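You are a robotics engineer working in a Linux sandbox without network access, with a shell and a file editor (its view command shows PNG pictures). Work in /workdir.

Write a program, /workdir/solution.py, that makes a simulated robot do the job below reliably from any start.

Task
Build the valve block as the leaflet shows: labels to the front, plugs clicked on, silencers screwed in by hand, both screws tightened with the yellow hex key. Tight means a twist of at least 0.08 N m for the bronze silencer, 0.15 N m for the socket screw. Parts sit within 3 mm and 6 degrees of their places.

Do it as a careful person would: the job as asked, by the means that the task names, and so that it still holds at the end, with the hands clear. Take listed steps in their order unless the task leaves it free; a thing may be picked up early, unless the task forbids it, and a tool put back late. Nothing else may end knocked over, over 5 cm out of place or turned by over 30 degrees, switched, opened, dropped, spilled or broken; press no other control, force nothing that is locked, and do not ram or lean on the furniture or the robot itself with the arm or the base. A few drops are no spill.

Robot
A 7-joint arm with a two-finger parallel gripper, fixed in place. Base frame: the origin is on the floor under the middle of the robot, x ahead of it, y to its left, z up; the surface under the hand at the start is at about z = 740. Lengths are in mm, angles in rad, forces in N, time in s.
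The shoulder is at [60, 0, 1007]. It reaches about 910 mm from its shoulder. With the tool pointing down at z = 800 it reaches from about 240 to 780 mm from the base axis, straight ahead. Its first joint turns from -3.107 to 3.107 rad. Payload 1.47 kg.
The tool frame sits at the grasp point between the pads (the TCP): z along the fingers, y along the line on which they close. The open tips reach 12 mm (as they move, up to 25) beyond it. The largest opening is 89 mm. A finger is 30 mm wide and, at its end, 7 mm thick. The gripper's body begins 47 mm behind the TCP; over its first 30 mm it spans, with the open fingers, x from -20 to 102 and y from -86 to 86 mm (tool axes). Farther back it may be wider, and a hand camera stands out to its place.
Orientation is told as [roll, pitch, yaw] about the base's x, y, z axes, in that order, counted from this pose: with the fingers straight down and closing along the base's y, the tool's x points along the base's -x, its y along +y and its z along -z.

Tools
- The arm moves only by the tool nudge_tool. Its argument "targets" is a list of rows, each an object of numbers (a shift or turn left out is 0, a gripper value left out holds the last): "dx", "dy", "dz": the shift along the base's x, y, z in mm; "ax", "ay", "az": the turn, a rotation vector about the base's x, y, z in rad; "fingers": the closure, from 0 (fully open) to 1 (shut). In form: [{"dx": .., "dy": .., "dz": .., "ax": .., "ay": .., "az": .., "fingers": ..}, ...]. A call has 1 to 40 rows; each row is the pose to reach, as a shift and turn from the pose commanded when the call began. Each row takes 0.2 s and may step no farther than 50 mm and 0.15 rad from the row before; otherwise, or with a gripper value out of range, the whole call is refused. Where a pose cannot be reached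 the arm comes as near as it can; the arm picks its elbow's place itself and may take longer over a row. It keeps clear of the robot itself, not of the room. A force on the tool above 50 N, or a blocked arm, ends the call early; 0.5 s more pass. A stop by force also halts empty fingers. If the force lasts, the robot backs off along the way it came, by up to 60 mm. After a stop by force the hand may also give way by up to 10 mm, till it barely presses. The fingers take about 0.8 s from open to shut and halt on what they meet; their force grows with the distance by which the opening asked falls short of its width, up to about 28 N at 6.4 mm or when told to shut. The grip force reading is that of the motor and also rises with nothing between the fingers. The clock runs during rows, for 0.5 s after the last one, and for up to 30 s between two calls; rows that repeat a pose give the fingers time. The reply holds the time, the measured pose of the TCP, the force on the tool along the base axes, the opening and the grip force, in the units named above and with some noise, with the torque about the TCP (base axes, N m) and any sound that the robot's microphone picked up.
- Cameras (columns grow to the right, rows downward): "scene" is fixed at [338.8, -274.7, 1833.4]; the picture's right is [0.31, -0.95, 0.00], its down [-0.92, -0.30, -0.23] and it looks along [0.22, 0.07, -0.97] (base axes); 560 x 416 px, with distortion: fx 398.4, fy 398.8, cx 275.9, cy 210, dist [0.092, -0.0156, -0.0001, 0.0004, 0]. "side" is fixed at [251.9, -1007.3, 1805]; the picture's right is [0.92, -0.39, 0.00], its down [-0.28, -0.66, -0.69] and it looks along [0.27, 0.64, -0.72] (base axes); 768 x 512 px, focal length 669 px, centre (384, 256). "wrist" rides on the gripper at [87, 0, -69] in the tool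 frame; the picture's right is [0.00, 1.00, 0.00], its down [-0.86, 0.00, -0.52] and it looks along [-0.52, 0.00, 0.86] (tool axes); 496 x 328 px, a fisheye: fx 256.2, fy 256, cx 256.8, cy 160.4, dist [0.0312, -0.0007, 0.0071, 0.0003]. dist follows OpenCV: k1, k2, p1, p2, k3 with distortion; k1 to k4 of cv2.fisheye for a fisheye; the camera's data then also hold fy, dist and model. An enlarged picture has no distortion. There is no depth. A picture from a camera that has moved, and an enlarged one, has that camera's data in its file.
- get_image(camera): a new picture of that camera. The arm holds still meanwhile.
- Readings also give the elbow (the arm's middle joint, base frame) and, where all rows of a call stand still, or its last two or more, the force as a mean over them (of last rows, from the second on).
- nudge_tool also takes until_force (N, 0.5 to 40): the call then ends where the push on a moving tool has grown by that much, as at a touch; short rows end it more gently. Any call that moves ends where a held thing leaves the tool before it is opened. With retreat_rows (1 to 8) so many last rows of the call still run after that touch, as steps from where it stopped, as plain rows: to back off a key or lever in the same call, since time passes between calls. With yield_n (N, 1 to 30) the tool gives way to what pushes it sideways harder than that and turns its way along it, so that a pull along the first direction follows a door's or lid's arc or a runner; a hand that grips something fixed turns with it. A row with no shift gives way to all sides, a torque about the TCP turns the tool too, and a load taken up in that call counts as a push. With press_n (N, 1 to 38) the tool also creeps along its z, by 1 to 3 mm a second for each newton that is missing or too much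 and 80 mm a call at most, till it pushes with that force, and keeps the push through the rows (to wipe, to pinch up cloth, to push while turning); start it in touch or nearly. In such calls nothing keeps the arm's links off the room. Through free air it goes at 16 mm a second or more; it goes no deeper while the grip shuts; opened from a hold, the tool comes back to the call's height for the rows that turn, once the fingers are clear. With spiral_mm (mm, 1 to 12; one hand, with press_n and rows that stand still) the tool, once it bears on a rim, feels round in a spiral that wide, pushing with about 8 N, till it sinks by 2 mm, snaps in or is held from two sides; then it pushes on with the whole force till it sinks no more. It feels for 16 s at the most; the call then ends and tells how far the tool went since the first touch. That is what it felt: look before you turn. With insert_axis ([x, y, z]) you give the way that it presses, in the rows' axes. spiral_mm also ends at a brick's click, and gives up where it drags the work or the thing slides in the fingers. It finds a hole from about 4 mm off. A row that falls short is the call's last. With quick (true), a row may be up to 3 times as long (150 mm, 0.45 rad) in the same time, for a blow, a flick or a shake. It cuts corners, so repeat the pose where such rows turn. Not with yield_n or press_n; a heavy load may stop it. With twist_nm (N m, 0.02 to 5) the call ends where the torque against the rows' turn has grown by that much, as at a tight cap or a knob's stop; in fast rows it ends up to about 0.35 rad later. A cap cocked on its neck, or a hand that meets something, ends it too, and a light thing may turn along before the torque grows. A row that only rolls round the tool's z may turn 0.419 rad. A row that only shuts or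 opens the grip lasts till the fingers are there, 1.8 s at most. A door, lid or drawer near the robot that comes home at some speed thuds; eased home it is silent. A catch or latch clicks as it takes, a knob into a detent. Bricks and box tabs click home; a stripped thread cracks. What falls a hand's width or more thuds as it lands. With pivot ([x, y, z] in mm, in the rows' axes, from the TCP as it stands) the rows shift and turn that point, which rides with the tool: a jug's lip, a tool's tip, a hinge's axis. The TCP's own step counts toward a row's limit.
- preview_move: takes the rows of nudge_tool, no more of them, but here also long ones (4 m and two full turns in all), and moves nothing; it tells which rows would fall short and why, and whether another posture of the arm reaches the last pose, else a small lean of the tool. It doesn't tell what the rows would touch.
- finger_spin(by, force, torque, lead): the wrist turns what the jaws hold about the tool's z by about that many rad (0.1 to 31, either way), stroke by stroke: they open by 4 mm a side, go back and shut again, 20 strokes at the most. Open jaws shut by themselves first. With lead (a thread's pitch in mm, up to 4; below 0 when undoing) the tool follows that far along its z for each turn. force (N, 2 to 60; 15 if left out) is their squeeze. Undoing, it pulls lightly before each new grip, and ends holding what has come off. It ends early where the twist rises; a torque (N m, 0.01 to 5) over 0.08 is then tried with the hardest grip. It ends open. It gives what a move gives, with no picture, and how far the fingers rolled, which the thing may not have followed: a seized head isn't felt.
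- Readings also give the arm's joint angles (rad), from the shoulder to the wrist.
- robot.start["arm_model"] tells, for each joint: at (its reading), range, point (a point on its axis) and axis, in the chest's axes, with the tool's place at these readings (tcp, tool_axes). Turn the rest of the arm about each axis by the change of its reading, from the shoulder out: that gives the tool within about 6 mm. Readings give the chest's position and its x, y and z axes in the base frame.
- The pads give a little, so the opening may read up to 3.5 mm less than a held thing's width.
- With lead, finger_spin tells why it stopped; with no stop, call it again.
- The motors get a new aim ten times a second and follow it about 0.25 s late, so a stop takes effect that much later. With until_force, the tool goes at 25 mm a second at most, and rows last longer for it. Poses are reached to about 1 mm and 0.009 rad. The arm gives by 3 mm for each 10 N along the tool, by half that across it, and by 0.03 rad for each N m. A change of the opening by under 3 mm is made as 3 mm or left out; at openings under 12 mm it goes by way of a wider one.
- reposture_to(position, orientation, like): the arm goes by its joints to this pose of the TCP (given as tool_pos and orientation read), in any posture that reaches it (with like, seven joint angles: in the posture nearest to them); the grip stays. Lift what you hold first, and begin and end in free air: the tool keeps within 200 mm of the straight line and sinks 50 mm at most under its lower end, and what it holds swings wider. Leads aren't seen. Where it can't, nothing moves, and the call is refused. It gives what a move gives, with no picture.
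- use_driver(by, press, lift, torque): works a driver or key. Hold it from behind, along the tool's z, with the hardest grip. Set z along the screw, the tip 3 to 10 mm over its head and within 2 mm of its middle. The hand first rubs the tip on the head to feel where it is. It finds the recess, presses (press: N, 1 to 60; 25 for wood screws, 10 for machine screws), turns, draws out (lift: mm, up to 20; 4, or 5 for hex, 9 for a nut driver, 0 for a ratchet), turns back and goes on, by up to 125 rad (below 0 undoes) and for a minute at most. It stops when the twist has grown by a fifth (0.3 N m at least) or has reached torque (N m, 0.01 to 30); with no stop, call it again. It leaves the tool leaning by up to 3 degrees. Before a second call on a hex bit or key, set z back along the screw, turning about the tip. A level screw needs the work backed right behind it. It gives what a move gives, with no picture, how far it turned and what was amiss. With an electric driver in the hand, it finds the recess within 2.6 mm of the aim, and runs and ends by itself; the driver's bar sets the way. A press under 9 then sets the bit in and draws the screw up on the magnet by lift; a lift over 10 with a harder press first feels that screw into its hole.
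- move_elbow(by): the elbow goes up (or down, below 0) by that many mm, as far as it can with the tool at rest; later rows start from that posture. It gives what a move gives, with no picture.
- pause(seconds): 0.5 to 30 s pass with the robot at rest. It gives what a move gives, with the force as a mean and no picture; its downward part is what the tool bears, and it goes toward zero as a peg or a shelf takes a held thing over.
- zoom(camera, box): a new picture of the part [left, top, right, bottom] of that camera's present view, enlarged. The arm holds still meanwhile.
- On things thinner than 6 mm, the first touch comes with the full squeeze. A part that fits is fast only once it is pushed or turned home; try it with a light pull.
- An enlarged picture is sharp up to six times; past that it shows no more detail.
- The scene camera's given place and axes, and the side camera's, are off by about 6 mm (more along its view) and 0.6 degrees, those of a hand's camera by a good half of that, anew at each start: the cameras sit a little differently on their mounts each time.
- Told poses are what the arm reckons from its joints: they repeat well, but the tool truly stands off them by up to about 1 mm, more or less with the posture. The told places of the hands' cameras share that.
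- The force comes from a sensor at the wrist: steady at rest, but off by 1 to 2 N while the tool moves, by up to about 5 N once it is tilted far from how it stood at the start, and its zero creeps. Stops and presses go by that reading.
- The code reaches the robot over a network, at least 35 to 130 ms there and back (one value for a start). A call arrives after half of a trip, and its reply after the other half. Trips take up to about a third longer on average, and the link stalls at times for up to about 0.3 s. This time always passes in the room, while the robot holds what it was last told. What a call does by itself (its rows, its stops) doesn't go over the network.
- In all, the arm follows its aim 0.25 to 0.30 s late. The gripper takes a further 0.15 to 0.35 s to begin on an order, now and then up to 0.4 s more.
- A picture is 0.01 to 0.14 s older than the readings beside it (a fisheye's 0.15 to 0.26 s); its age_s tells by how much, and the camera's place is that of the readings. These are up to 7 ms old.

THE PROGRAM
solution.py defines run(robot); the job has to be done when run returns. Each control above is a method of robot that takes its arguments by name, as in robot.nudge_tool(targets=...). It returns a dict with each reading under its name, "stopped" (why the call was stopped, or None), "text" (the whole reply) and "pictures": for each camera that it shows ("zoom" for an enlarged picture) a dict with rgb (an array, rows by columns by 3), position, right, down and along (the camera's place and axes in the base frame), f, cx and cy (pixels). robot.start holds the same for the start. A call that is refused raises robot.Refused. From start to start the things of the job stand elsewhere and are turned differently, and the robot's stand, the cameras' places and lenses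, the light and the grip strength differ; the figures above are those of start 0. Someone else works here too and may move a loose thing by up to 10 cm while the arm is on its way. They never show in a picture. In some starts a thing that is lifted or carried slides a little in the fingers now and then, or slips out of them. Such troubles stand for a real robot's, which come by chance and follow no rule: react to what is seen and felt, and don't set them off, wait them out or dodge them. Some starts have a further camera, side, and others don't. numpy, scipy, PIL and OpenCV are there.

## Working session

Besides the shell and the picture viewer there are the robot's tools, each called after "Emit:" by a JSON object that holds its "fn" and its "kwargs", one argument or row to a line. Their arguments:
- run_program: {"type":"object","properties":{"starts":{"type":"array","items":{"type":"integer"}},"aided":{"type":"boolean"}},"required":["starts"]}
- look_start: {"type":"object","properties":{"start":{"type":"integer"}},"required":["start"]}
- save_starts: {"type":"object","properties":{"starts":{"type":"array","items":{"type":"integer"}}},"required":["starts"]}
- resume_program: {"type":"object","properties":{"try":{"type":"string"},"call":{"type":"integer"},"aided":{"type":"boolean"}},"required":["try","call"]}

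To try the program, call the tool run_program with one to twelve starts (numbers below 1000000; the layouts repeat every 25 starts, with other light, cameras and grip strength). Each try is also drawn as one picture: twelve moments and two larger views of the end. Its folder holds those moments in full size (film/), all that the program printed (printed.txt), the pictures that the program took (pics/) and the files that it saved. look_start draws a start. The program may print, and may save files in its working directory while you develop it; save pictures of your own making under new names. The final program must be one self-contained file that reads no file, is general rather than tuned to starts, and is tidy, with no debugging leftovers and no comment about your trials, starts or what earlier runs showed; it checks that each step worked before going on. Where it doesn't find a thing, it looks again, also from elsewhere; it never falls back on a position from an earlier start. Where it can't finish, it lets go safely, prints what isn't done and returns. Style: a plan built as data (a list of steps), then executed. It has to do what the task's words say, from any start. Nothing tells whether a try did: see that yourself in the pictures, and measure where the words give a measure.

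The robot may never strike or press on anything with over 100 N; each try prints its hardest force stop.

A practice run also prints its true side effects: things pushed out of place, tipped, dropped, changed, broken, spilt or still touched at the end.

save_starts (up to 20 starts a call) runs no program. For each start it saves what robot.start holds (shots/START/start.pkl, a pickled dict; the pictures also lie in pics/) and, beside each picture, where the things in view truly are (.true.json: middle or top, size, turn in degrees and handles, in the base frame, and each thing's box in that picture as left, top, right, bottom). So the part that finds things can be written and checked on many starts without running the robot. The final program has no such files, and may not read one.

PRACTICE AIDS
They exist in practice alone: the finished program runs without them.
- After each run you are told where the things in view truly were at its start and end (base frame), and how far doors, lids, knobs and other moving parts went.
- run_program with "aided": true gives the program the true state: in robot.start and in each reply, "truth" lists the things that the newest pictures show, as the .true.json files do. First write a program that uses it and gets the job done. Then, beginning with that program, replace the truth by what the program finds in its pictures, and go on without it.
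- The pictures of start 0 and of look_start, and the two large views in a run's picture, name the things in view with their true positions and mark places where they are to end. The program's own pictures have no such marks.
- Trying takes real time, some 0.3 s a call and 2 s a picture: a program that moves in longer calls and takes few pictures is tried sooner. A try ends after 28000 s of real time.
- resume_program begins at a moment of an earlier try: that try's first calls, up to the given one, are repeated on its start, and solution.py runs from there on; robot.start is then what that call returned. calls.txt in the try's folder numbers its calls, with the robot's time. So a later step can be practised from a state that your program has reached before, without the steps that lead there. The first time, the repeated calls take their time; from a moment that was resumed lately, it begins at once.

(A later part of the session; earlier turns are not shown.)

```bash
cd /workdir; cat src/i_hand.py src/k_run.py
```

```text
# ---------------------------------------------------------------- looking, moving and picking

CERTAIN = 35.0                  # the lead in merit that a thing's pose must have over any other
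WIDE = [115, 0, 399, 220]       # the part of the hand camera's picture that lies in front of the fingers


def lookout(x, y, yaw, lean=0.0):
    return pose((x, y, 1065 + 40 * lean), turn(Y * -lean) @ hand_down(Z, yaw)[:3, :3])


# Rounds of poses, each of which shows the bench in another way. The first pose faces the leaflet.
ROUNDS = [[lookout(560, 80 * way, -QUARTER * way, 0.8), lookout(562, 270 * way, QUARTER * way),
           lookout(600, 10 * way, QUARTER * way), lookout(562, -250 * way, QUARTER * way),
           lookout(540, -469 * way, QUARTER * way, 0.2)] for way in (1, -1)]
ROUNDS.append([lookout(400, y, math.copysign(QUARTER, y)) for y in (480, 230, 1, -230, -480)])


def squared(frame, hold):
    """A thing's pose in the tool frame once the pads have centred it and set it square between them."""
    axis = frame[:3, :3] @ hold.axis
    frame = swung(frame, carry(frame, hold.heart), np.cross(axis, Y * np.sign(axis[1])))
    return shifted(frame, -Y * carry(frame, hold.heart)[1])


class Hand:
    """Finds things, and picks them up and sets them down. `in_hand` is the held thing's pose in the tool frame."""

    def __init__(self, robot):
        self.arm, self.world = Arm(robot), World()
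        self.eye = Eye(robot.start['pictures']['wrist'], self.arm.tool)
        self.hold = self.in_hand = None
        self.key_yaw = self.key_skew = 0.0      # how the key stood in its holder, and how far from that it was put back

    def parts(self, opening):
        """The shapes that ride with the tool, placed in its frame."""
        load = [Placed(self.world.held.shape, self.in_hand)] if self.world.held else []
        return [Placed(HAND, np.eye(4)), Placed(fingers(round(opening)), np.eye(4)), *load]

    @property
    def held_pose(self):
        return self.arm.tool @ self.in_hand

    def check_grip(self):
        held = self.world.held
        if held and self.arm.opening < self.hold.width - 4.5:
            self.arm.rest()
            if self.arm.opening > 3:        # it hangs by a thinner part
                self.hold, self.in_hand = self.hold._replace(width=self.arm.opening), shifted(self.in_hand, Z * 25)
                self.lower_and_open()
            else:
                held.pose, self.world.held = self.held_pose, None
                self.world.lose(held)
            raise Trouble(f'the {held.kind.name} slipped out of the fingers')

    def move(self, *goals, **options):
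        """Goes straight through the goals, where nothing should be in the way."""
        arrived = self.arm.go(*goals, **options)
        self.check_grip()
        if not arrived:
            raise Trouble(f'the hand did not get there: {self.arm.stopped or "it is out of reach"}')

    def rise(self, by=HOVER, **options):
        goals = (shifted(self.arm.aim, Z * by * share) for share in (1, 0.7, 0.4))
        self.move(next((goal for goal in goals if joints_for(goal, roll_limit=4) is not None), self.arm.aim), **options)

    def travel(self, goal, opening=None):
        """Takes the hand to a pose, over whatever is in the way.

        What it holds upright goes slowly, so that it stays near if it should fall.
        """
        arm, held, room, posture = self.arm, self.world.held, Room(self.world.things), joints_for(goal)
        parts, pace = self.parts(max(arm.opening, opening or 0)), 22 if held else 45
        if posture is None:
            raise Trouble('a pose is out of reach')
        near = np.abs(posture - arm.joints)[[0, 1, 3, 5, 6]].max() < 0.5
        if near and room.clears(between(arm.aim, goal, 15), parts, 6):
            return self.move(goal, step=pace, opening=opening)
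        way = route(room, arm.aim, goal, arm.joints, parts)
        if way is None:
            raise Trouble('there is no clear way for the hand')
        if held and max(map(tilt_of, way)) < 0.3:
            return self.move(*way, goal, step=pace)
        if way[0] is not arm.aim:
            self.move(way[0], step=pace)
        try:
            arrived = arm.reposture(way[-1], joints_for(way[-1]))
        except arm.robot.Refused:
            arrived = self.detour(way[-1])
        self.check_grip()
        if not arrived:
            raise Trouble(f'the hand did not get there: {arm.stopped}')
        return self.move(goal, opening=opening)

    def detour(self, goal):
        """Changes the posture high over the middle of the bench, for a move too wide to be made in one."""
        start, end = joints_for(self.arm.aim, roll_limit=4), joints_for(goal)
        high = joints_for(lookout(520, 0, QUARTER))
        high[[0, 6]] = (start + end)[[0, 6]] / 2
        return self.arm.reposture(tool_at(high), high) and self.arm.reposture(goal, end)

    def picture(self, box):
        picture = self.arm.robot.zoom(camera='wrist', box=box)['pictures']['zoom']
        view = View(picture, self.arm.tool, self.arm.opening, self.eye)
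        trace('view', view)  # dev
        return view

    def photo(self, point, radius):
        return self.picture(self.eye.box(carry(invert(self.arm.tool @ self.eye.mount), point), radius))

    def view_from(self, tool):
        self.travel(tool)
        return self.picture(WIDE)

    def look_at(self, point, radius, distance, side=None):
        room, parts = Room(self.world.things), self.parts(self.arm.opening)
        for farther in (1, 1.3, 1.7):
            for tool in viewpoints(point, distance * farther, side, self.arm.joints):
                if room.for_hand(tool, self.arm.opening) > 18 and room.for_parts(tool, parts) > 18:
                    self.travel(tool)
                    return self.photo(point, radius)
        raise Trouble('there is no room to look from')

    def look_round(self):
        """Finds the manifold and the leaflet, calibrates the camera on the manifold, and then finds the rest."""
        world, views = self.world, []
        world.things = []
        for tools in ROUNDS:
            views += [self.view_from(tool) for tool in tools]
            colour = np.median(np.vstack([view.rgb.reshape(-1, 3) for view in views[1:5]]), axis=0)
            self.eye.cast = (colour / colour[1]).astype(np.float32)
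            world.notice(views[-len(tools):], (LEAFLET, MANIFOLD, STAND, KEY), LOOSE)
            if world.of(MANIFOLD) and world.of(LEAFLET):
                break
        else:
            raise Trouble('the manifold or the leaflet is not to be seen')
        (manifold,), (leaflet,) = world.of(MANIFOLD), world.of(LEAFLET)
        along = heading(manifold.pose[:, 0])
        looks = ((0, 270, 0.6), (50, 190, -0.3), (0, 270, HALF - 0.6), (-50, 190, HALF + 0.3))
        for allowed in (0.55, 1.2):
            close = [self.look_at(carry(manifold.pose, X * x), far / 2, far, along + side) for x, far, side in looks]
            manifold.pose = right_way_round(manifold, close)
            disagreement = calibrate(self.eye, manifold, close)
            trace('calibrated', disagreement, manifold.pose, self.eye.mount)  # dev
            if disagreement < allowed:
                break
        else:
            raise Trouble('the views of the manifold disagree')
        standing = LEAFLET.standing(leaflet.pose[:3, :3], leaflet.middle, BENCH)
        leaflet.pose, leaflet.fixed = guesses(LEAFLET, [standing], views, (), most=1)[0].pose, True
        world.things = [manifold, leaflet]
        world.review(views)
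        self.search(KINDS, ROUNDS[1:2])

    def search(self, kinds, rounds=ROUNDS):
        """Looks for the missing things of these kinds: first where one was lost, then all over the bench."""
        spot, self.world.lost_at = self.world.lost_at, None
        looks = [functools.partial(self.view_from, tool) for tools in rounds for tool in tools]
        if spot is not None:
            self.world.review([self.look_at(spot, 150, 310, QUARTER)])
            looks.insert(0, functools.partial(self.look_at, spot, 150, 310, -QUARTER))
        for look in looks:
            if not any(map(self.world.lacks, kinds)):
                break
            self.world.review([look()])

    def pick_for(self, thing, serves, *without):
        return plan_pick(thing, self.world.besides(thing, *without), serves, self.arm.joints)

    def choose(self, kind, serves):
        """The loose thing of a kind that is easiest to pick, and the pick for it, which may be None."""
        if all(thing.failures >= 3 for thing in self.world.loose(kind)):
            for thing in self.world.loose(kind):
                self.world.doubt(thing)
        if self.world.lost_at is not None or not self.world.loose(kind):
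            self.search([kind])
        things = sorted(self.world.loose(kind), key=lambda thing: norm(thing.middle - self.arm.tool[:3, 3]))
        if not things:
            self.world.decoys = []
            raise Trouble(f'no {kind.name} is to be seen')
        plans = [(thing, self.pick_for(thing, serves)) for thing in things]
        return min(plans, key=lambda plan: (plan[0].failures, not plan[1], not plan[1] or plan[1].goal is not None))

    def home_in(self, thing, pick, serves):
        """Looks closely at a thing till its pose is certain, and ends over it with the pick to make."""
        world, side, lead, missed = self.world, None, math.inf, False
        thing.failures += 1     # till it is in the hand
        for _ in range(9):
            if pick and lead >= CERTAIN:
                self.travel(shifted(pick.pose @ pick.grip, Z * HOVER), pick.opening)
                view = self.photo(thing.middle, thing.shape.radius + 22)
            else:
                side = heading(thing.pose[:, 1]) + 0.4 if side is None else side + HALF * 0.8
                view = self.look_at(thing.middle, thing.shape.radius + 22, 130 + thing.shape.radius, side)
            lead = world.examine(thing, view)
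            if lead is None and missed:
                (world.lose if thing.views else world.doubt)(thing)
                raise Trouble(f'the {thing.kind.name} is not where it was')
            if lead is None:
                lead, missed = 0, True
                continue
            pick = self.pick_for(thing, serves)
            if lead < CERTAIN:
                continue
            if pick and way_between(shifted(pick.pose @ pick.grip, Z * HOVER), view.tool) < 15:
                return pick
            if not (pick or self.drag(thing) or self.make_way(thing, serves)):
                raise Trouble(f'there is no way to get at the {thing.kind.name}')
        raise Trouble(f'no sure way to pick the {thing.kind.name} was found')

    def drag(self, thing):
        """Draws a thing into the open with the shut finger tips on its top. Tells whether there was room to try."""
        tool, shift = next(drags(thing, Room(self.world.besides(thing)), self.arm.joints), (None, None))
        if tool is None:
            return False
        trace('drag', thing.kind.name, thing.pose, tool, shift)  # dev
        self.travel(shifted(tool, Z * HOVER), 0)
        if self.arm.go(shifted(tool, Z * 4), step=5, until_force=4) and self.feel_down(9, 4):
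            pressing = shifted(self.arm.aim, Z * -2.5)
            self.arm.go(pressing, shifted(pressing, shift), step=4, until_force=30)
            thing.pose, thing.views = shifted(thing.pose, shift), []
        self.rise()
        return True

    def make_way(self, thing, serves):
        """Sets aside a loose thing that keeps the hand from another. Tells whether there was one."""
        def anyhow(*_):
            return True

        for other in self.world.besides(thing):
            near = other.kind in HOLDS and not other.fixed and norm(other.middle - thing.middle) < 170
            pick = near and self.pick_for(thing, serves, other) and self.pick_for(other, anyhow)
            if pick:
                trace('aside', other.kind.name, pick.pose, pick.hold.width, pick.grip, pick.goal)  # dev
                self.take(other, self.home_in(other, pick, anyhow))
                self.lay_down()
                return True
        return False

    def take(self, thing, pick):
        """Comes down on a thing, makes sure that it is still there, grips it and lifts it."""
        arm, kind, tool, screens = self.arm, thing.kind, pick.pose @ pick.grip, self.world.besides(thing)
        self.move(shifted(tool, Z * HOVER), opening=pick.opening)
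        there, frame = arm.go(tool, step=5, until_force=4), pick.pose
        view = self.photo(thing.middle, thing.shape.radius + 8)
        hidden = judge(thing.shape, frame, [view], screens).area < 0.35 * judge(thing.shape, frame, [view]).area
        if there and not hidden:
            frame, proof = settle(thing.shape, pick.pose, view, RESTING, screens=screens)
            trace('before closing', proof, kind.gap(frame, pick.pose))  # dev
            there = proof.paint + proof.edges > 1.1 and proof.edges > 0.45 and kind.gap(frame, pick.pose) < 3.5
        if there:
            arm.grip(0)
            there = -4 < arm.opening - pick.hold.width < 1.6
        if not there:
            arm.grip(max(pick.opening, opened(arm.opening)))
            self.move(shifted(arm.aim, Z * (tool[2, 3] + HOVER - arm.aim[2, 3])))
            raise Trouble(f'the fingers did not find the {kind.name} as it was seen')
        if kind is KEY and self.world.berthed(KEY, pick.pose):
            self.key_yaw = heading(pick.pose[:, 0]) - self.key_skew
        self.world.things.remove(thing)
        thing.pose, thing.views, thing.failures = pick.pose, [], 0
        self.world.held, self.hold, self.in_hand = thing, pick.hold, squared(invert(arm.tool) @ frame, pick.hold)
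        self.rise()

    def sight_held(self, view, height_known=False):
        """Corrects the held thing's pose from a view, and gives how far it has slid up or down between the pads."""
        held, frame, screens = self.world.held, view.tool @ self.in_hand, self.world.things
        across = view.tool[:3, 1]
        axes = np.c_[np.cross(across, Z), across, Z]
        slack, about = (2, 0.5, 0.1 if height_known else 0.3, 0.004, 0.02, 0.004), frame[:3, 3]
        if held.kind is KEY:        # little of it shows but its shaft: it is taken only to swing about the pads
            slack, about = (0.02, 0.5, 0.02, 0.004, 0.02, 0.004), carry(frame, self.hold.heart)
        best, proof = settle(held.shape, frame, view, slack, pose(about, axes), screens)
        merit, doubtful = proof.merit + 40, proof.edges < (0.4 if held.kind is KEY else 0.8)
        cants, loose = (0,), (2, 0.3, 2, 0.03, 0.04, 0.02)
        if held.kind is KEY:        # held by its ends, it can also cant between the pads
            cants, loose = (0, -0.08, 0.08, -0.16, 0.16), (2, 1, 2, 0.05, 0.05, 0.03)
        for drop, angle, cant in itertools.product((0, 7), (0, -0.15, 0.15), cants) if doubtful else ():
            start = swung(shifted(frame, Z * -drop), view.tool[:3, 3], across * angle + axes[:, 0] * cant)
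            start = slide(held.shape, start, [view], screens, 3, np.roll(axes, 1, axis=1))[0]
            basis = pose(carry(start, self.hold.heart), axes)
            slid, rival = settle(held.shape, start, view, loose, basis, screens)
            if rival.merit - 3 * held.kind.gap(slid, frame) > merit:
                best, merit = slid, rival.merit - 3 * held.kind.gap(slid, frame)
        trace('held', int(merit != proof.merit + 40), twist_of(invert(pose(frame[:3, 3], axes)) @ best @ invert(frame) @ pose(frame[:3, 3], axes)), proof, judge(held.shape, best, [view], screens))  # dev
        self.in_hand = invert(view.tool) @ best
        return abs(best[2, 3] - frame[2, 3])

    def bring(self, frame, **options):
        """Takes the held thing straight to a pose, and makes up for what the arm falls short of it."""
        self.move(frame @ invert(self.in_hand), **options)
        short = (frame - self.held_pose)[:3, 3] * (1, 1, 0)
        if norm(short) > 0.35:
            self.move(shifted(self.arm.aim, short))

    def feel_down(self, depth, force=3.0, step=1.2):
        """Lowers the hand till it bears on something, by a depth at most. Tells whether it does."""
        bears = not self.arm.go(shifted(self.arm.aim, Z * -depth), step=step, until_force=force)
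        self.check_grip()
        return bears

    def let_go(self, frame, rise=HOVER):
        """Opens the fingers from a thing that now stands at this pose, and lifts the hand off."""
        thing, self.world.held = self.world.held, None
        thing.pose, thing.failures = frame, min(thing.failures, 1)
        self.world.things.append(thing)
        self.arm.grip(opened(self.hold.width))
        self.rise(rise)
        return thing

    def set_down(self, goal):
        held = self.world.held
        self.travel(shifted(goal, Z * 30) @ invert(self.in_hand))
        self.sight_held(self.photo(carry(self.held_pose, held.shape.middle), held.shape.radius + 10))
        if self.arm.go(shifted(goal, Z * 5) @ invert(self.in_hand), step=4, until_force=4):
            self.feel_down(12)
        self.check_grip()
        self.let_go(held.kind.standing(goal[:3, :3], carry(self.held_pose, held.kind.heart), BENCH))

    def lay_down(self):
        """Sets the held thing on a free spot of the bench, as nearly in one of its rests as the grip allows."""
        kind, grip, room = self.world.held.kind, invert(self.in_hand), Room(self.world.things)
        spots = free_spots(room, kind, self.arm.tool[:3, 3])
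        rests = [frame[:3, :3] for rest in kind.stations for frame in variants(kind, pose(axes=rest))]
        for lean, rest in itertools.product((0, 0.15, -0.15, 0.3, -0.3, 0.45, -0.45), rests):
            tipped = rest @ turn(self.hold.axis * lean)
            gentle = abs(rest[2] @ self.hold.axis) < 0.05 and tilt_of(tipped @ grip[:3, :3]) <= STEEPEST
            if gentle and clears_bench(kind, self.hold, grip, tipped):
                for goal in put_down(kind, self.hold, grip, tipped, room, spots, self.arm.joints):
                    return self.set_down(goal)
        return self.lower_and_open()

    def lower_and_open(self):
        """Lowers the held thing onto a free spot of the bench and lets it lie there as it will."""
        spots = free_spots(Room(self.world.things), self.world.held.kind, self.arm.tool[:3, 3])
        if spots:
            self.travel(hand_down(spots[0] + Z * 160, math.copysign(QUARTER, -self.arm.tool[1, 0])))
        self.feel_down(self.arm.aim[2, 3] - BENCH, 4, 4)
        self.world.lose(self.let_go(self.held_pose))


# ---------------------------------------------------------------- the job

Step = namedtuple('Step', 'words skill details')
PLAN = [Step('find the parts', Fitter.look_round, ())]
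for end, port in zip(('left', 'right'), PORTS):
    PLAN += [Step(f'start the {end} silencer in its port', Fitter.mount, (SILENCER, (*port, 0))),
             Step(f'screw the {end} silencer tight by hand', Fitter.turn_by_hand, (SILENCER, (*port, 0), 0))]
for number, x in enumerate(STATIONS[:3], 1):
    PLAN += [Step(f'put a valve on station {number}', Fitter.mount, (VALVE, (x, 0, 0)))]
PLAN += [Step('put the blanking block on station 4', Fitter.mount, (BLANK, (STATIONS[3], 0, 0)))]
for number, x in enumerate(STATIONS[:3], 1):
    PLAN += [Step(f'put a plug on valve {number}', Fitter.mount, (PLUG, (x, 14, 34))),
             Step(f'see that plug {number} has clicked on', Fitter.press_home, (PLUG, (x, 14, 34)))]
PLAN += [Step('lay the clamp bar on its posts', Fitter.mount, (BAR, (0, -12, 34)))]
for end, post in zip(('left', 'right'), POSTS):
    PLAN += [Step(f'start the {end} screw in its post', Fitter.mount, (SCREW, (*post, BAR_TOP))),
             Step(f'run the {end} screw down', Fitter.turn_by_hand, (SCREW, (*post, BAR_TOP), 1.0))]
for end, post in zip(('left', 'right'), POSTS):
    PLAN += [Step(f'tighten the {end} screw with the key', Fitter.tighten_with_key, (SCREW, (*post, BAR_TOP)))]
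PLAN += [Step('put the key back', Fitter.return_key, ()), Step('check the finished block', Fitter.inspect, ())]
ATTEMPTS = 10
PATIENCE = 600      # the seconds of computing after which a step is not begun anew


def carry_out(fitter, step):
    deadline = time.process_time() + PATIENCE
    for _ in range(ATTEMPTS):
        try:
            step.skill(fitter, *step.details)
            return True
        except (Trouble, fitter.arm.robot.Refused) as trouble:
            print(f'{step.words}: {trouble}')
        if time.process_time() > deadline:
            break
    return False


def run(robot):
    fitter = Fitter(robot)
    for number, step in enumerate(PLAN):
        if not carry_out(fitter, step):
            fitter.leave()
            print('Not done:', '; '.join(rest.words for rest in PLAN[number:]))
            return
    print('The valve block is built.')
```

```bash
cd /workdir; cat src/j_work.py
```

```text
# ---------------------------------------------------------------- fitting the parts

# How a thing goes into its seat. The kind that the seat is on. Heights over the seat: where to stop and look, where it
# stops if it misses, and under which it has entered. Then how far over the rim it is held between tries, how far
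# aside it is first let down to feel how low it hangs, from how far off it enters, and the push home.
Way = namedtuple('Way', 'base hover rim entry clear aside catch push')
WAYS = {
    SILENCER: Way(MANIFOLD, 32, 7, 5.6, 3, -5, 1.0, 0),
    VALVE: Way(MANIFOLD, 44, 8, 4, 3, 3.5, 0.9, 8),
    BLANK: Way(MANIFOLD, 44, 8, 4, 3, 3.5, 0.9, 8),
    PLUG: Way(VALVE, 30, 7.1, 3.5, 3, 3.5, 0.6, 25),
    BAR: Way(MANIFOLD, 34, 4.7, 2.4, 3, 4, 1.0, 6),
    SCREW: Way(BAR, 34, 17, 10, 3, 0, 1.8, 0),
    KEY: Way(MANIFOLD, 18, 4.8, 1.6, 7, 30, 0.85, 0),
}
INTO_STAND = Way(STAND, 60, 44, 30, 7, 14, 1.3, 0)
SPOTS = np.array([(x, y, 0) for x, y in itertools.product(np.linspace(-4.2, 4.2, 29), repeat=2)])      # round a seat
LOCAL = (2, 2, 0.1, 0.002, 0.002, 0.01)         # the slack of a mounted thing, seen from a new posture of the arm
ASTRAY = (1, 1, 0.5, 0.01, 0.01, 0.03)          # of one that may lie beside its seat
PROUD = (0.3, 0.3, 3, 0.003, 0.003, 0.01)       # and of one that may stand over it

# A thread's pitch, how deep the fingers take its head, and the twist (N m) to which it is tightened.
Thread = namedtuple('Thread', 'pitch bite twist')
THREADS = {SILENCER: Thread(1.3, 8, 0.14), SCREW: Thread(1.25, 6.5, 0.26)}
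SOCKET_FLOOR = 3.2      # over the underside of a screw's head
HEXAGON = math.pi / 3
# How the key, which looks the same from both sides, may be turned in its holder from how it stood; the best first.
SKEWS = [side + way * 0.19 * step for steps in (range(3), range(3, 9)) for side in (0, HALF) for step in steps
         for way in (1, -1)]


class Fitter(Hand):
    """Carries out the steps of the plan. Each can be begun anew after it has raised Trouble."""

    @property
    def manifold(self):
        return self.world.of(MANIFOLD)[0]

    def seat(self, place):
        return self.manifold.pose @ pose(place)

    def landing(self, seat, way):
        """The shift from a seat to the spot on a level top where the held thing is first let down."""
        if way is INTO_STAND:
            return way.aside * self.arm.tool[:3, 1] + Z * way.rim
        if way is WAYS[KEY]:
            to_bar = (self.seat((0, POSTS[0][1], BAR_TOP)) - seat)[:3, 3]
            return way.aside * level(heading(to_bar)) + Z * to_bar[2]
        return way.aside * -self.manifold.pose[:3, 1] + Z * way.rim

    def sight(self, base, seat, way, height_known):
        """From one picture, corrects the held thing's pose, and gives the seat as it lies on its base."""
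        held = self.world.held
        if held.kind is KEY:        # its black tip shows only against the bar or beside the holder's hole
            self.move(shifted(self.arm.aim, ((seat - self.held_pose)[:3, 3] + self.landing(seat, way)) * (1, 1, 0)))
        middle = (carry(self.held_pose, held.kind.heart if held.kind is BAR else Z * 10) + carry(seat, Z * way.rim)) / 2
        view = self.photo(middle, 0.7 * held.shape.radius + 28)
        screens = [*self.world.besides(base), Placed(held.shape, self.held_pose)]
        frame, proof = settle(base.shape, base.pose, view, LOCAL, pose(seat[:3, 3]), screens)
        trace('base', base.kind.name, (frame @ invert(base.pose) @ seat - seat)[:3, 3], proof)  # dev
        if not base.fixed and not sound(proof._replace(shown=1)):
            self.rise(20)
            self.world.lose(base)
            raise Trouble(f'the {base.kind.name} is not where it was')
        cant, swing = self.in_hand[1, 2], self.find_tip(view) if held.kind is KEY else 0
        drop = self.sight_held(view, height_known)
        canted = held.kind is KEY and abs(self.in_hand[1, 2] - cant) > 0.07
        if drop > 2 and height_known or swing > 0.07 or canted:
            held.failures += 0.5 * canted
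            self.rise(20)
            raise Trouble(f'the {held.kind.name} has slid in the fingers')
        return frame @ invert(base.pose) @ seat

    def find_tip(self, view):
        """Swings the held key's pose about the pads if a view shows its dark shaft to end elsewhere. Gives how far."""
        frame, across = view.tool @ self.in_hand, view.tool[:3, 1]
        angles = np.linspace(-0.35, 0.35, 141)
        tries = np.array([swung(frame, carry(frame, self.hold.heart), across * angle) for angle in angles])
        ends = tries[:, :3, 3] + 1.6 * Z + 3.3 * level(heading((view.camera - frame)[:3, 3]))
        darkest = np.min([view.brightness(ends + across * aside) for aside in (-2, 0, 2)], axis=0)
        dark = darkest < np.percentile(darkest, 10) + 50
        end = np.argmax(dark[:-1] & ~dark[1:])
        trace('tip', angles[end], darkest[end + 3 - 141] - darkest[end - 3])  # dev
        if dark[:end].sum() <= 10 or np.ptp(darkest[end - 3:end + 4]) < 30 or abs(angles[end]) < 0.022:
            return 0.0
        self.in_hand = invert(view.tool) @ tries[end]
        return abs(angles[end])

    def height_over(self, seat):
        return self.held_pose[2, 3] - seat[2, 3]

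    def lift(self, seat, height):
        """Raises the held thing straight up to a height over a seat."""
        self.rise(max(seat[2, 3] + height - (self.arm.aim @ self.in_hand)[2, 3], 1))

    def rests_at(self, seat, height):
        """Corrects how low the held thing hangs, now that it bears on something of known height over a seat."""
        self.in_hand = invert(self.arm.tool) @ shifted(self.held_pose, Z * (height - self.height_over(seat)))

    def approach(self, base, seat, way):
        """Brings the held thing over its seat, and finds how low it hangs by a touch beside it."""
        self.travel(shifted(seat, Z * way.hover) @ invert(self.in_hand))
        landing = self.landing(seat, way)
        self.bring(shifted(self.sight(base, seat, way, False), np.r_[landing[:2], way.hover]))
        if self.arm.go(shifted(self.arm.aim, Z * (landing[2] + 4 - way.hover)), step=4, until_force=4) and way.aside:
            if not self.feel_down(9 + way.clear):
                self.rise()
                raise Trouble(f'the {self.world.held.kind.name} did not touch its seat')
        self.check_grip()
        trace('rim', self.height_over(seat) - landing[2], self.arm.stopped)  # dev
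        if abs(self.height_over(seat) - landing[2]) > 2 * way.clear:
            self.rise()
            self.world.lost_at = seat[:3, 3]
            raise Trouble(f'the {self.world.held.kind.name} met something over its seat')
        if way.aside:
            self.rests_at(seat, landing[2])
            self.lift(seat, way.rim + way.clear)

    def enter(self, base, seat, way):
        """Tries the held thing at its seat, each time where the misses so far leave the best odds, till it goes in.

        Gives the seat as seen.
        """
        def caught(offsets):
            return np.exp(-np.square(np.square(offsets).sum(-1) / way.catch ** 2))

        odds = (1 + np.square(SPOTS).sum(1) / 0.8 ** 2) ** -2
        for _ in range(16):
            seen = self.sight(base, seat, way, bool(way.aside))
            spot = SPOTS[np.argmax(caught(SPOTS[:, None] - SPOTS) @ odds)]
            self.bring(shifted(seen, Z * (way.rim + 2.5) + spot))
            trace('over', spot, (self.held_pose - seen)[:3, 3])  # dev
            self.feel_down(way.rim + 6)
            odds *= 1 - 0.85 * caught(SPOTS - (self.held_pose - seen)[:3, 3] * (1, 1, 0))
            trace('tap', spot, (self.held_pose - seen)[:3, 3], self.arm.force)  # dev
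            if self.height_over(seat) > way.rim + 1:
                self.rests_at(seat, way.rim)
            else:
                if way.entry <= self.height_over(seat) < way.rim - 0.6:     # on the lead-in, down which a push takes it
                    self.feel_down(way.rim - way.entry + 4, 8)
                    trace('pushed', (self.held_pose - seen)[:3, 3], self.arm.force)  # dev
                if way is WAYS[KEY]:
                    self.seek_hexagon(seen, way)
            if self.height_over(seat) < way.entry:
                return seen
            self.lift(seat, way.rim + way.clear)
        self.rise()
        self.world.held.failures += 0.5
        raise Trouble(f'the {self.world.held.kind.name} does not go into its seat')

    def seek_hexagon(self, seat, way):
        """Turns the key, bearing lightly, till it drops into the socket or a sixth of a turn has gone by."""
        start = shifted(self.arm.aim, Z * -3)
        for angle in (0.37, 0.74, 1.11):
            if self.height_over(seat) < way.entry:
                return
            self.arm.go(swung(start, seat[:3, 3], Z * -angle), bend=0.1, twist_nm=0.15)
            trace('seek', self.height_over(seat), self.twist_about(seat[:3, 3]), self.arm.force, self.arm.stopped)  # dev
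            self.arm.go(swung(self.arm.aim, seat[:3, 3], Z * 0.06))     # under twist it neither sinks nor comes out
            trace('eased', self.height_over(seat), self.twist_about(seat[:3, 3]), self.arm.force)  # dev
            if self.arm.force[2] < 2:
                self.feel_down(way.rim)
                start[2, 3] = self.arm.aim[2, 3] - 3

    def insert(self, holder, berth):
        """Sets the held thing into a berth of a holder."""
        kind = self.world.held.kind
        way = INTO_STAND if kind is KEY else WAYS[kind]._replace(aside=0)
        self.approach(holder, berth, way)
        seen = self.enter(holder, berth, way)
        if kind is KEY:
            self.key_skew = wrap(heading(seen[:, 0]) - self.key_yaw, HALF)
        self.let_go(seen)

    def free_berth(self, kind, room, hold, grip, askew=QUARTER):
        """An empty place in a holder that a thing can be set into with this grip, or None.

        The key is to stand as nearly as may be as it stood, and so far `askew` at most.
        """
        others = [thing for thing in self.world.things if not thing.kind.folds and thing.kind.count > 1]
        berths = [berth for berth in self.world.berths(kind)
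                  if all(norm((berth - thing.pose)[:3, 3]) > 15 for thing in others)]
        if kind is KEY:
            seats = [pose(berth[:3, 3], turn(Z * (self.key_yaw + skew))) for berth in berths for skew in SKEWS
                     if abs(wrap(skew, HALF)) <= askew]
        else:
            seats = sorted((each for berth in berths for each in variants(kind, berth)),
                           key=lambda seat: norm(turn_of(invert(seat @ grip) @ self.arm.tool)))
        seats = [seat for seat in seats if self.world.held or joints_for(seat @ grip, KEY_STRETCH) is not None]
        return next((seat for seat in seats if room.takes(seat @ grip, opened(hold.width), least=1.5)), None)

    def put_away(self):
        """Puts what the hand holds back into a holder, or else on a free spot of the bench."""
        if self.world.lost_at is not None:
            self.search([TRAY, STAND])
        kind, grip, room = self.world.held.kind, invert(self.in_hand), Room(self.world.things)
        berth = self.free_berth(kind, room, self.hold, grip) if self.world.held.failures < 3 else None
        self.world.held.failures += 0.5
        if berth is not None:
            return self.insert(self.world.of(STAND if kind is KEY else TRAY)[0], berth)
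        return self.lay_down()

    def fetch(self, kind, goal_for):
        """Ends with a thing of this kind in a grip for which `goal_for` finds a pose to take it to. Gives that pose."""
        def goal(hold, grip, leeway=0.0):
            return goal_for(kind, Room(self.world.besides(*self.world.loose(kind)), leeway), hold, grip)

        def serves(hold, grip):
            return goal(hold, grip) is not None

        held = self.world.held
        if held and (held.kind is not kind or held.failures >= 1):
            self.put_away()
        for _ in range(7):
            if self.world.held:
                for found in (goal(self.hold, invert(self.in_hand), leeway) for leeway in (0, 1.2)):
                    if found is not None:
                        return found
                self.put_away()
            thing, pick = self.choose(kind, serves)
            pick = self.home_in(thing, pick, serves)
            trace('pick', kind.name, pick.pose, pick.hold.width, pick.grip, pick.goal)  # dev
            self.take(thing, pick)
            if pick.goal is not None:
                self.set_down(pick.goal)
        raise Trouble(f'no grip on the {kind.name} would serve')

    def stroke(self, seat, opening):
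        """How far there is room to turn the held thing clockwise from this pose on its seat."""
        tool = shifted(seat @ invert(self.in_hand), Z * 3)
        return -min(arcs(Room(self.world.things, 1.3), tool, seat[:3, 3], opening, -7 * HALF / 6, 0)[-1], default=0)

    def twist_about(self, axis):
        """The twist with which the work holds back a clockwise turn."""
        return (self.arm.moment + np.cross((self.arm.tool[:3, 3] - axis) / 1000, self.arm.force))[2]

    def wind(self, axis, angle, goal, step):
        """Turns clockwise about an upright by an angle at most. Gives how far it went and whether the twist came."""
        arm, start, unloaded = self.arm, self.arm.aim, self.twist_about(axis)
        gone = wary = 0.0
        while gone < angle - 0.02:
            ahead = min(gone + 0.08, angle) if gone < wary else angle
            angles = [*np.linspace(gone, ahead, math.ceil((ahead - gone) / step) + 1)[1:], ahead]
            rows = [swung(start, axis, Z * -each) for each in angles]
            arrived = arm.follow(rows, twist_nm=0.07 if gone >= wary else 0.3)
            self.check_grip()
            midway = (gone + ahead) / 2
            gone = midway + wrap(heading(start[:, 1]) - heading(arm.aim[:, 1]) - midway)
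            felt = self.twist_about(axis) - unloaded
            trace('wind', gone, felt, arm.force, arm.stopped)  # dev
            if felt > goal:
                arm.go(swung(arm.aim, axis, Z * 0.05))
                return gone, True
            if not arrived or felt > 0.05:
                wary = gone + 0.2
        return gone, False

    def swing(self, axis, angle):
        """Turns the hand, which is clear of the work, about an upright."""
        start = self.arm.aim
        rows = [swung(start, axis, Z * each) for each in np.linspace(0, angle, math.ceil(abs(angle) / 0.28) + 1)]
        if not self.arm.follow(rows[1:] + rows[-1:], quick=True):
            self.check_grip()
            raise Trouble(f'the hand did not turn: {self.arm.stopped}')

    def measure(self, thing, seat, slack, view):
        """Where a view shows a thing that should be on a seat, in the seat's frame; None if it is not there."""
        manifold, screens = self.manifold, self.world.besides(thing)
        seen = fit(manifold.shape, manifold.pose, [view], LOCAL, pose(seat[:3, 3]), 2.5, self.world.besides(manifold))
        drift = seen @ invert(manifold.pose)
        if norm((drift @ seat - seat)[:3, 3]) > 1.5:
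            drift = np.eye(4)
        frame, proof = settle(thing.shape, drift @ thing.pose, view, slack, screens=screens)
        found = invert(drift @ seat) @ thing.kind.like(frame, seat)
        trace('measured', thing.kind.name, (drift @ seat - seat)[:3, 3], twist_of(found), proof)  # dev
        return found if proof.paint > 0.5 and proof.paint + proof.edges > (1.25 if proof.edges > 0.5 else 1.35) else None

    def find_on(self, thing, seat, slack, within):
        """A thing's pose in its seat's frame, if it is seen within some mm of it, from here or from either end."""
        radius, along = thing.shape.radius + 22, heading(self.manifold.pose[:, 0])
        looks = [functools.partial(self.look_at, thing.middle, radius, 110 + radius, along + side)
                 for side in (0.7, HALF - 0.7)]
        for look in [functools.partial(self.photo, thing.middle, radius), *looks]:
            found = self.measure(thing, seat, slack, look())
            if found is not None and thing.kind.gap(found, np.eye(4)) < within:
                return found
        return None

    def mount(self, kind, place):
        """Puts a part on its seat, pushes it home or starts its thread, and checks that it is there. Gives the part."""
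        world, way, nominal = self.world, WAYS[kind], self.seat(place)
        if world.mounted(kind, nominal):
            return world.mounted(kind, nominal)
        seat = self.fetch(kind, functools.partial(seat_for, nominal))
        bases = [thing for thing in world.of(way.base) if thing.fixed]
        base = min(bases, key=lambda thing: norm((thing.pose - seat)[:3, 3]))
        world.held.failures += 0.5
        self.arm.snapped = False
        self.approach(base, seat, way)
        seen = self.enter(base, seat, way)
        if way.push:
            self.feel_down(way.push / 2 + 4, way.push, 0.8)
        height = self.height_over(seat)
        trace('home', height, self.arm.snapped)  # dev
        if kind in THREADS:
            self.move(shifted(self.arm.aim, Z * -1.2))
            angle = min(self.stroke(seat, opened(self.hold.width)), 3.0)
            gone, _ = self.wind(seen[:3, 3], angle, THREADS[kind].twist, 0.14)
            height -= gone * THREADS[kind].pitch / math.tau
        thing = self.let_go(shifted(nominal, Z * height * (kind in THREADS)), 40)
        thing.clicked = kind is PLUG and self.arm.snapped
        if not thing.clicked and self.find_on(thing, thing.pose, ASTRAY, 2.2 if kind is BAR else 2.8) is None:
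            world.lose(thing)
            raise Trouble(f'the {kind.name} is not on its seat')
        thing.fixed = True
        return thing

    def press_home(self, kind, place):
        """Presses on a plug with the shut fingers if it has not been heard to click."""
        seat, plug, top = self.seat(place), self.mount(kind, place), kind.shape.hull[:, 2].max()
        if not plug.clicked:
            self.arm.snapped = False
            self.travel(hand_down(carry(seat, Z * (top + tip_depth(0) + 8)), heading(seat[:, 0]) + HALF), 0)
            self.feel_down(30, 28, 1)
            self.rise()
            plug.clicked = self.arm.snapped
            trace('pressed', plug.clicked)  # dev
            if not plug.clicked and self.find_on(plug, seat, PROUD, 1.0) is None:
                raise Trouble(f'the {kind.name} has not clicked on')

    def turn_by_hand(self, kind, place, proud):
        """Turns a threaded part with the fingers: till it is tight, or only till it stands `proud` mm over its seat."""
        seat, thread, hold = self.seat(place), THREADS[kind], HOLDS[kind][0]
        thing, opening = self.mount(kind, place), opened(hold.width)
        over = kind.shape.hull[:, 2].max() - thread.bite + tip_depth(hold.width)
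        goal, step = (thread.twist / 2, 0.14) if proud else (thread.twist, 0.1)
        room = Room(self.world.besides(thing))
        high, low = sector(room, hand_down(seat[:3, 3] + Z * (over + proud), 0), seat[:3, 3], opening)
        for _ in range(4):
            above = hand_down(thing.pose[:3, 3] + Z * (over + 25), high)
            self.travel(above, opening)
            found = self.find_on(thing, seat, PROUD, 12)
            if found is None:
                self.world.lose(thing)
                raise Trouble(f'the {kind.name} is not in its thread')
            thing.pose = shifted(seat, Z * found[2, 3])
            if proud and found[2, 3] < proud + 0.8:
                return
            self.travel(above)
            view = self.photo(thing.middle, 40)
            axis = settle(kind.shape, thing.pose, view, LOCAL, screens=self.world.besides(thing))[0][:3, 3]
            self.move(hand_down(axis + Z * over, high), step=5, until_force=5)
            to_go = (found[2, 3] - (proud or -2.5)) / thread.pitch * math.tau
            while to_go > 0.3:
                self.arm.grip(0)
                if abs(self.arm.opening - hold.width) > 3:
                    raise Trouble(f'the fingers missed the {kind.name}')
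                gone, tight = self.wind(axis, min(high - low, to_go), goal, step)
                self.arm.grip(opening)
                to_go -= gone
                thing.pose = shifted(seat, Z * max(thing.pose[2, 3] - seat[2, 3] - gone * thread.pitch / math.tau, 0))
                if tight:
                    self.rise(25)
                    return self.check_tight(thing, seat)
                if to_go > 0.3:
                    self.swing(axis, gone)
                    self.move(hand_down(np.r_[axis[:2], thing.pose[2, 3] + over], high))
            self.rise(25)
        raise Trouble(f'the {kind.name} does not run down')

    def check_tight(self, thing, seat):
        if self.find_on(thing, seat, PROUD, 1.9) is None:
            raise Trouble(f'the {thing.kind.name} has stuck short of its seat')
        thing.pose = seat

    def tighten_with_key(self, kind, place):
        """Turns a screw with the key, stroke by stroke, till it is tight."""
        seat, thread, way = self.seat(place), THREADS[kind], WAYS[KEY]
        screw, manifold = self.world.mounted(kind, seat), self.manifold
        if not self.world.held:     # only from its holder can the key be gripped upright
            self.stow_key(QUARTER)
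        socket = first = self.fetch(KEY, functools.partial(seat_for, shifted(screw.pose, Z * SOCKET_FLOOR)))
        stroke = self.stroke(socket, self.hold.width)
        self.world.held.failures += 0.5
        self.approach(manifold, socket, way)
        for _ in range(16):
            axis = self.enter(manifold, socket, way)[:3, 3]
            used = wrap(heading(first[:, 0]) - heading(self.held_pose[:, 0]))
            gone, tight = self.wind(axis, stroke - used, thread.twist, 0.1)
            screw.pose = shifted(seat, Z * max(screw.pose[2, 3] - seat[2, 3] - gone * thread.pitch / math.tau, 0))
            if not tight:
                self.move(swung(self.arm.aim, axis, Z * 0.04))
            self.lift(socket, way.rim + way.clear)
            if tight:
                self.world.held.failures = 0
                self.rise(12)
                return self.check_tight(screw, seat)
            back = HEXAGON * math.floor((used + gone) / HEXAGON)
            self.swing(axis, back)
            socket = pose(screw.pose[:3, 3] + Z * SOCKET_FLOOR, turn(Z * heading(self.held_pose[:, 0])))
        raise Trouble(f'the {kind.name} does not get tight')

    def stow_key(self, askew):
        """Stands the key in its holder, so far askew at most, unless it stands there like that already."""
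        world = self.world
        if world.lacks(STAND) or world.lacks(KEY) or world.lost_at is not None:
            self.search([STAND, KEY])
        if world.lacks(STAND):
            raise Trouble('the key holder is not to be seen')
        if abs(self.key_skew) > askew or not any(world.berthed(KEY, key.pose) for key in world.of(KEY)):
            berth = self.fetch(KEY, functools.partial(self.free_berth, askew=askew))
            self.insert(world.of(STAND)[0], berth)

    def return_key(self):
        """Puts the key back into its holder, turned as it was, and looks that it stands there."""
        world = self.world
        self.stow_key(QUARTER)
        self.stow_key(0.45)
        (key,) = world.of(KEY)
        view = self.photo(key.middle, key.shape.radius + 22)
        if world.examine(key, view) is None or not world.berthed(KEY, key.pose):
            world.lose(key)
            raise Trouble('the key is not in its holder')

    def inspect(self):
        """Looks at the parts on top of the finished block from both ends, and leaves the hand clear of it."""
        frame = self.manifold.pose
        for x, side in ((-55, HALF + 0.5), (55, -0.5)):
            self.look_at(carry(frame, (x, 0, 30)), 90, 200, heading(frame[:, 0]) + side)
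            for thing in self.world.things:
                if thing.kind in (SILENCER, PLUG, BAR, SCREW) and carry(invert(frame), thing.middle)[0] * x >= -1:
                    if self.find_on(thing, thing.pose, ASTRAY, 3) is None:
                        raise Trouble(f'a {thing.kind.name} is not on its seat')
        self.withdraw()

    def withdraw(self):
        self.travel(lookout(520, 0, math.copysign(QUARTER, -self.arm.tool[1, 0])))

    def leave(self):
        """Puts down what the hand holds, as well as can be, and takes the hand away."""
        for action in (self.put_away, self.lower_and_open, self.withdraw):
            try:
                if self.world.held or action == self.withdraw:
                    action()
            except (Trouble, self.arm.robot.Refused):
                pass
```

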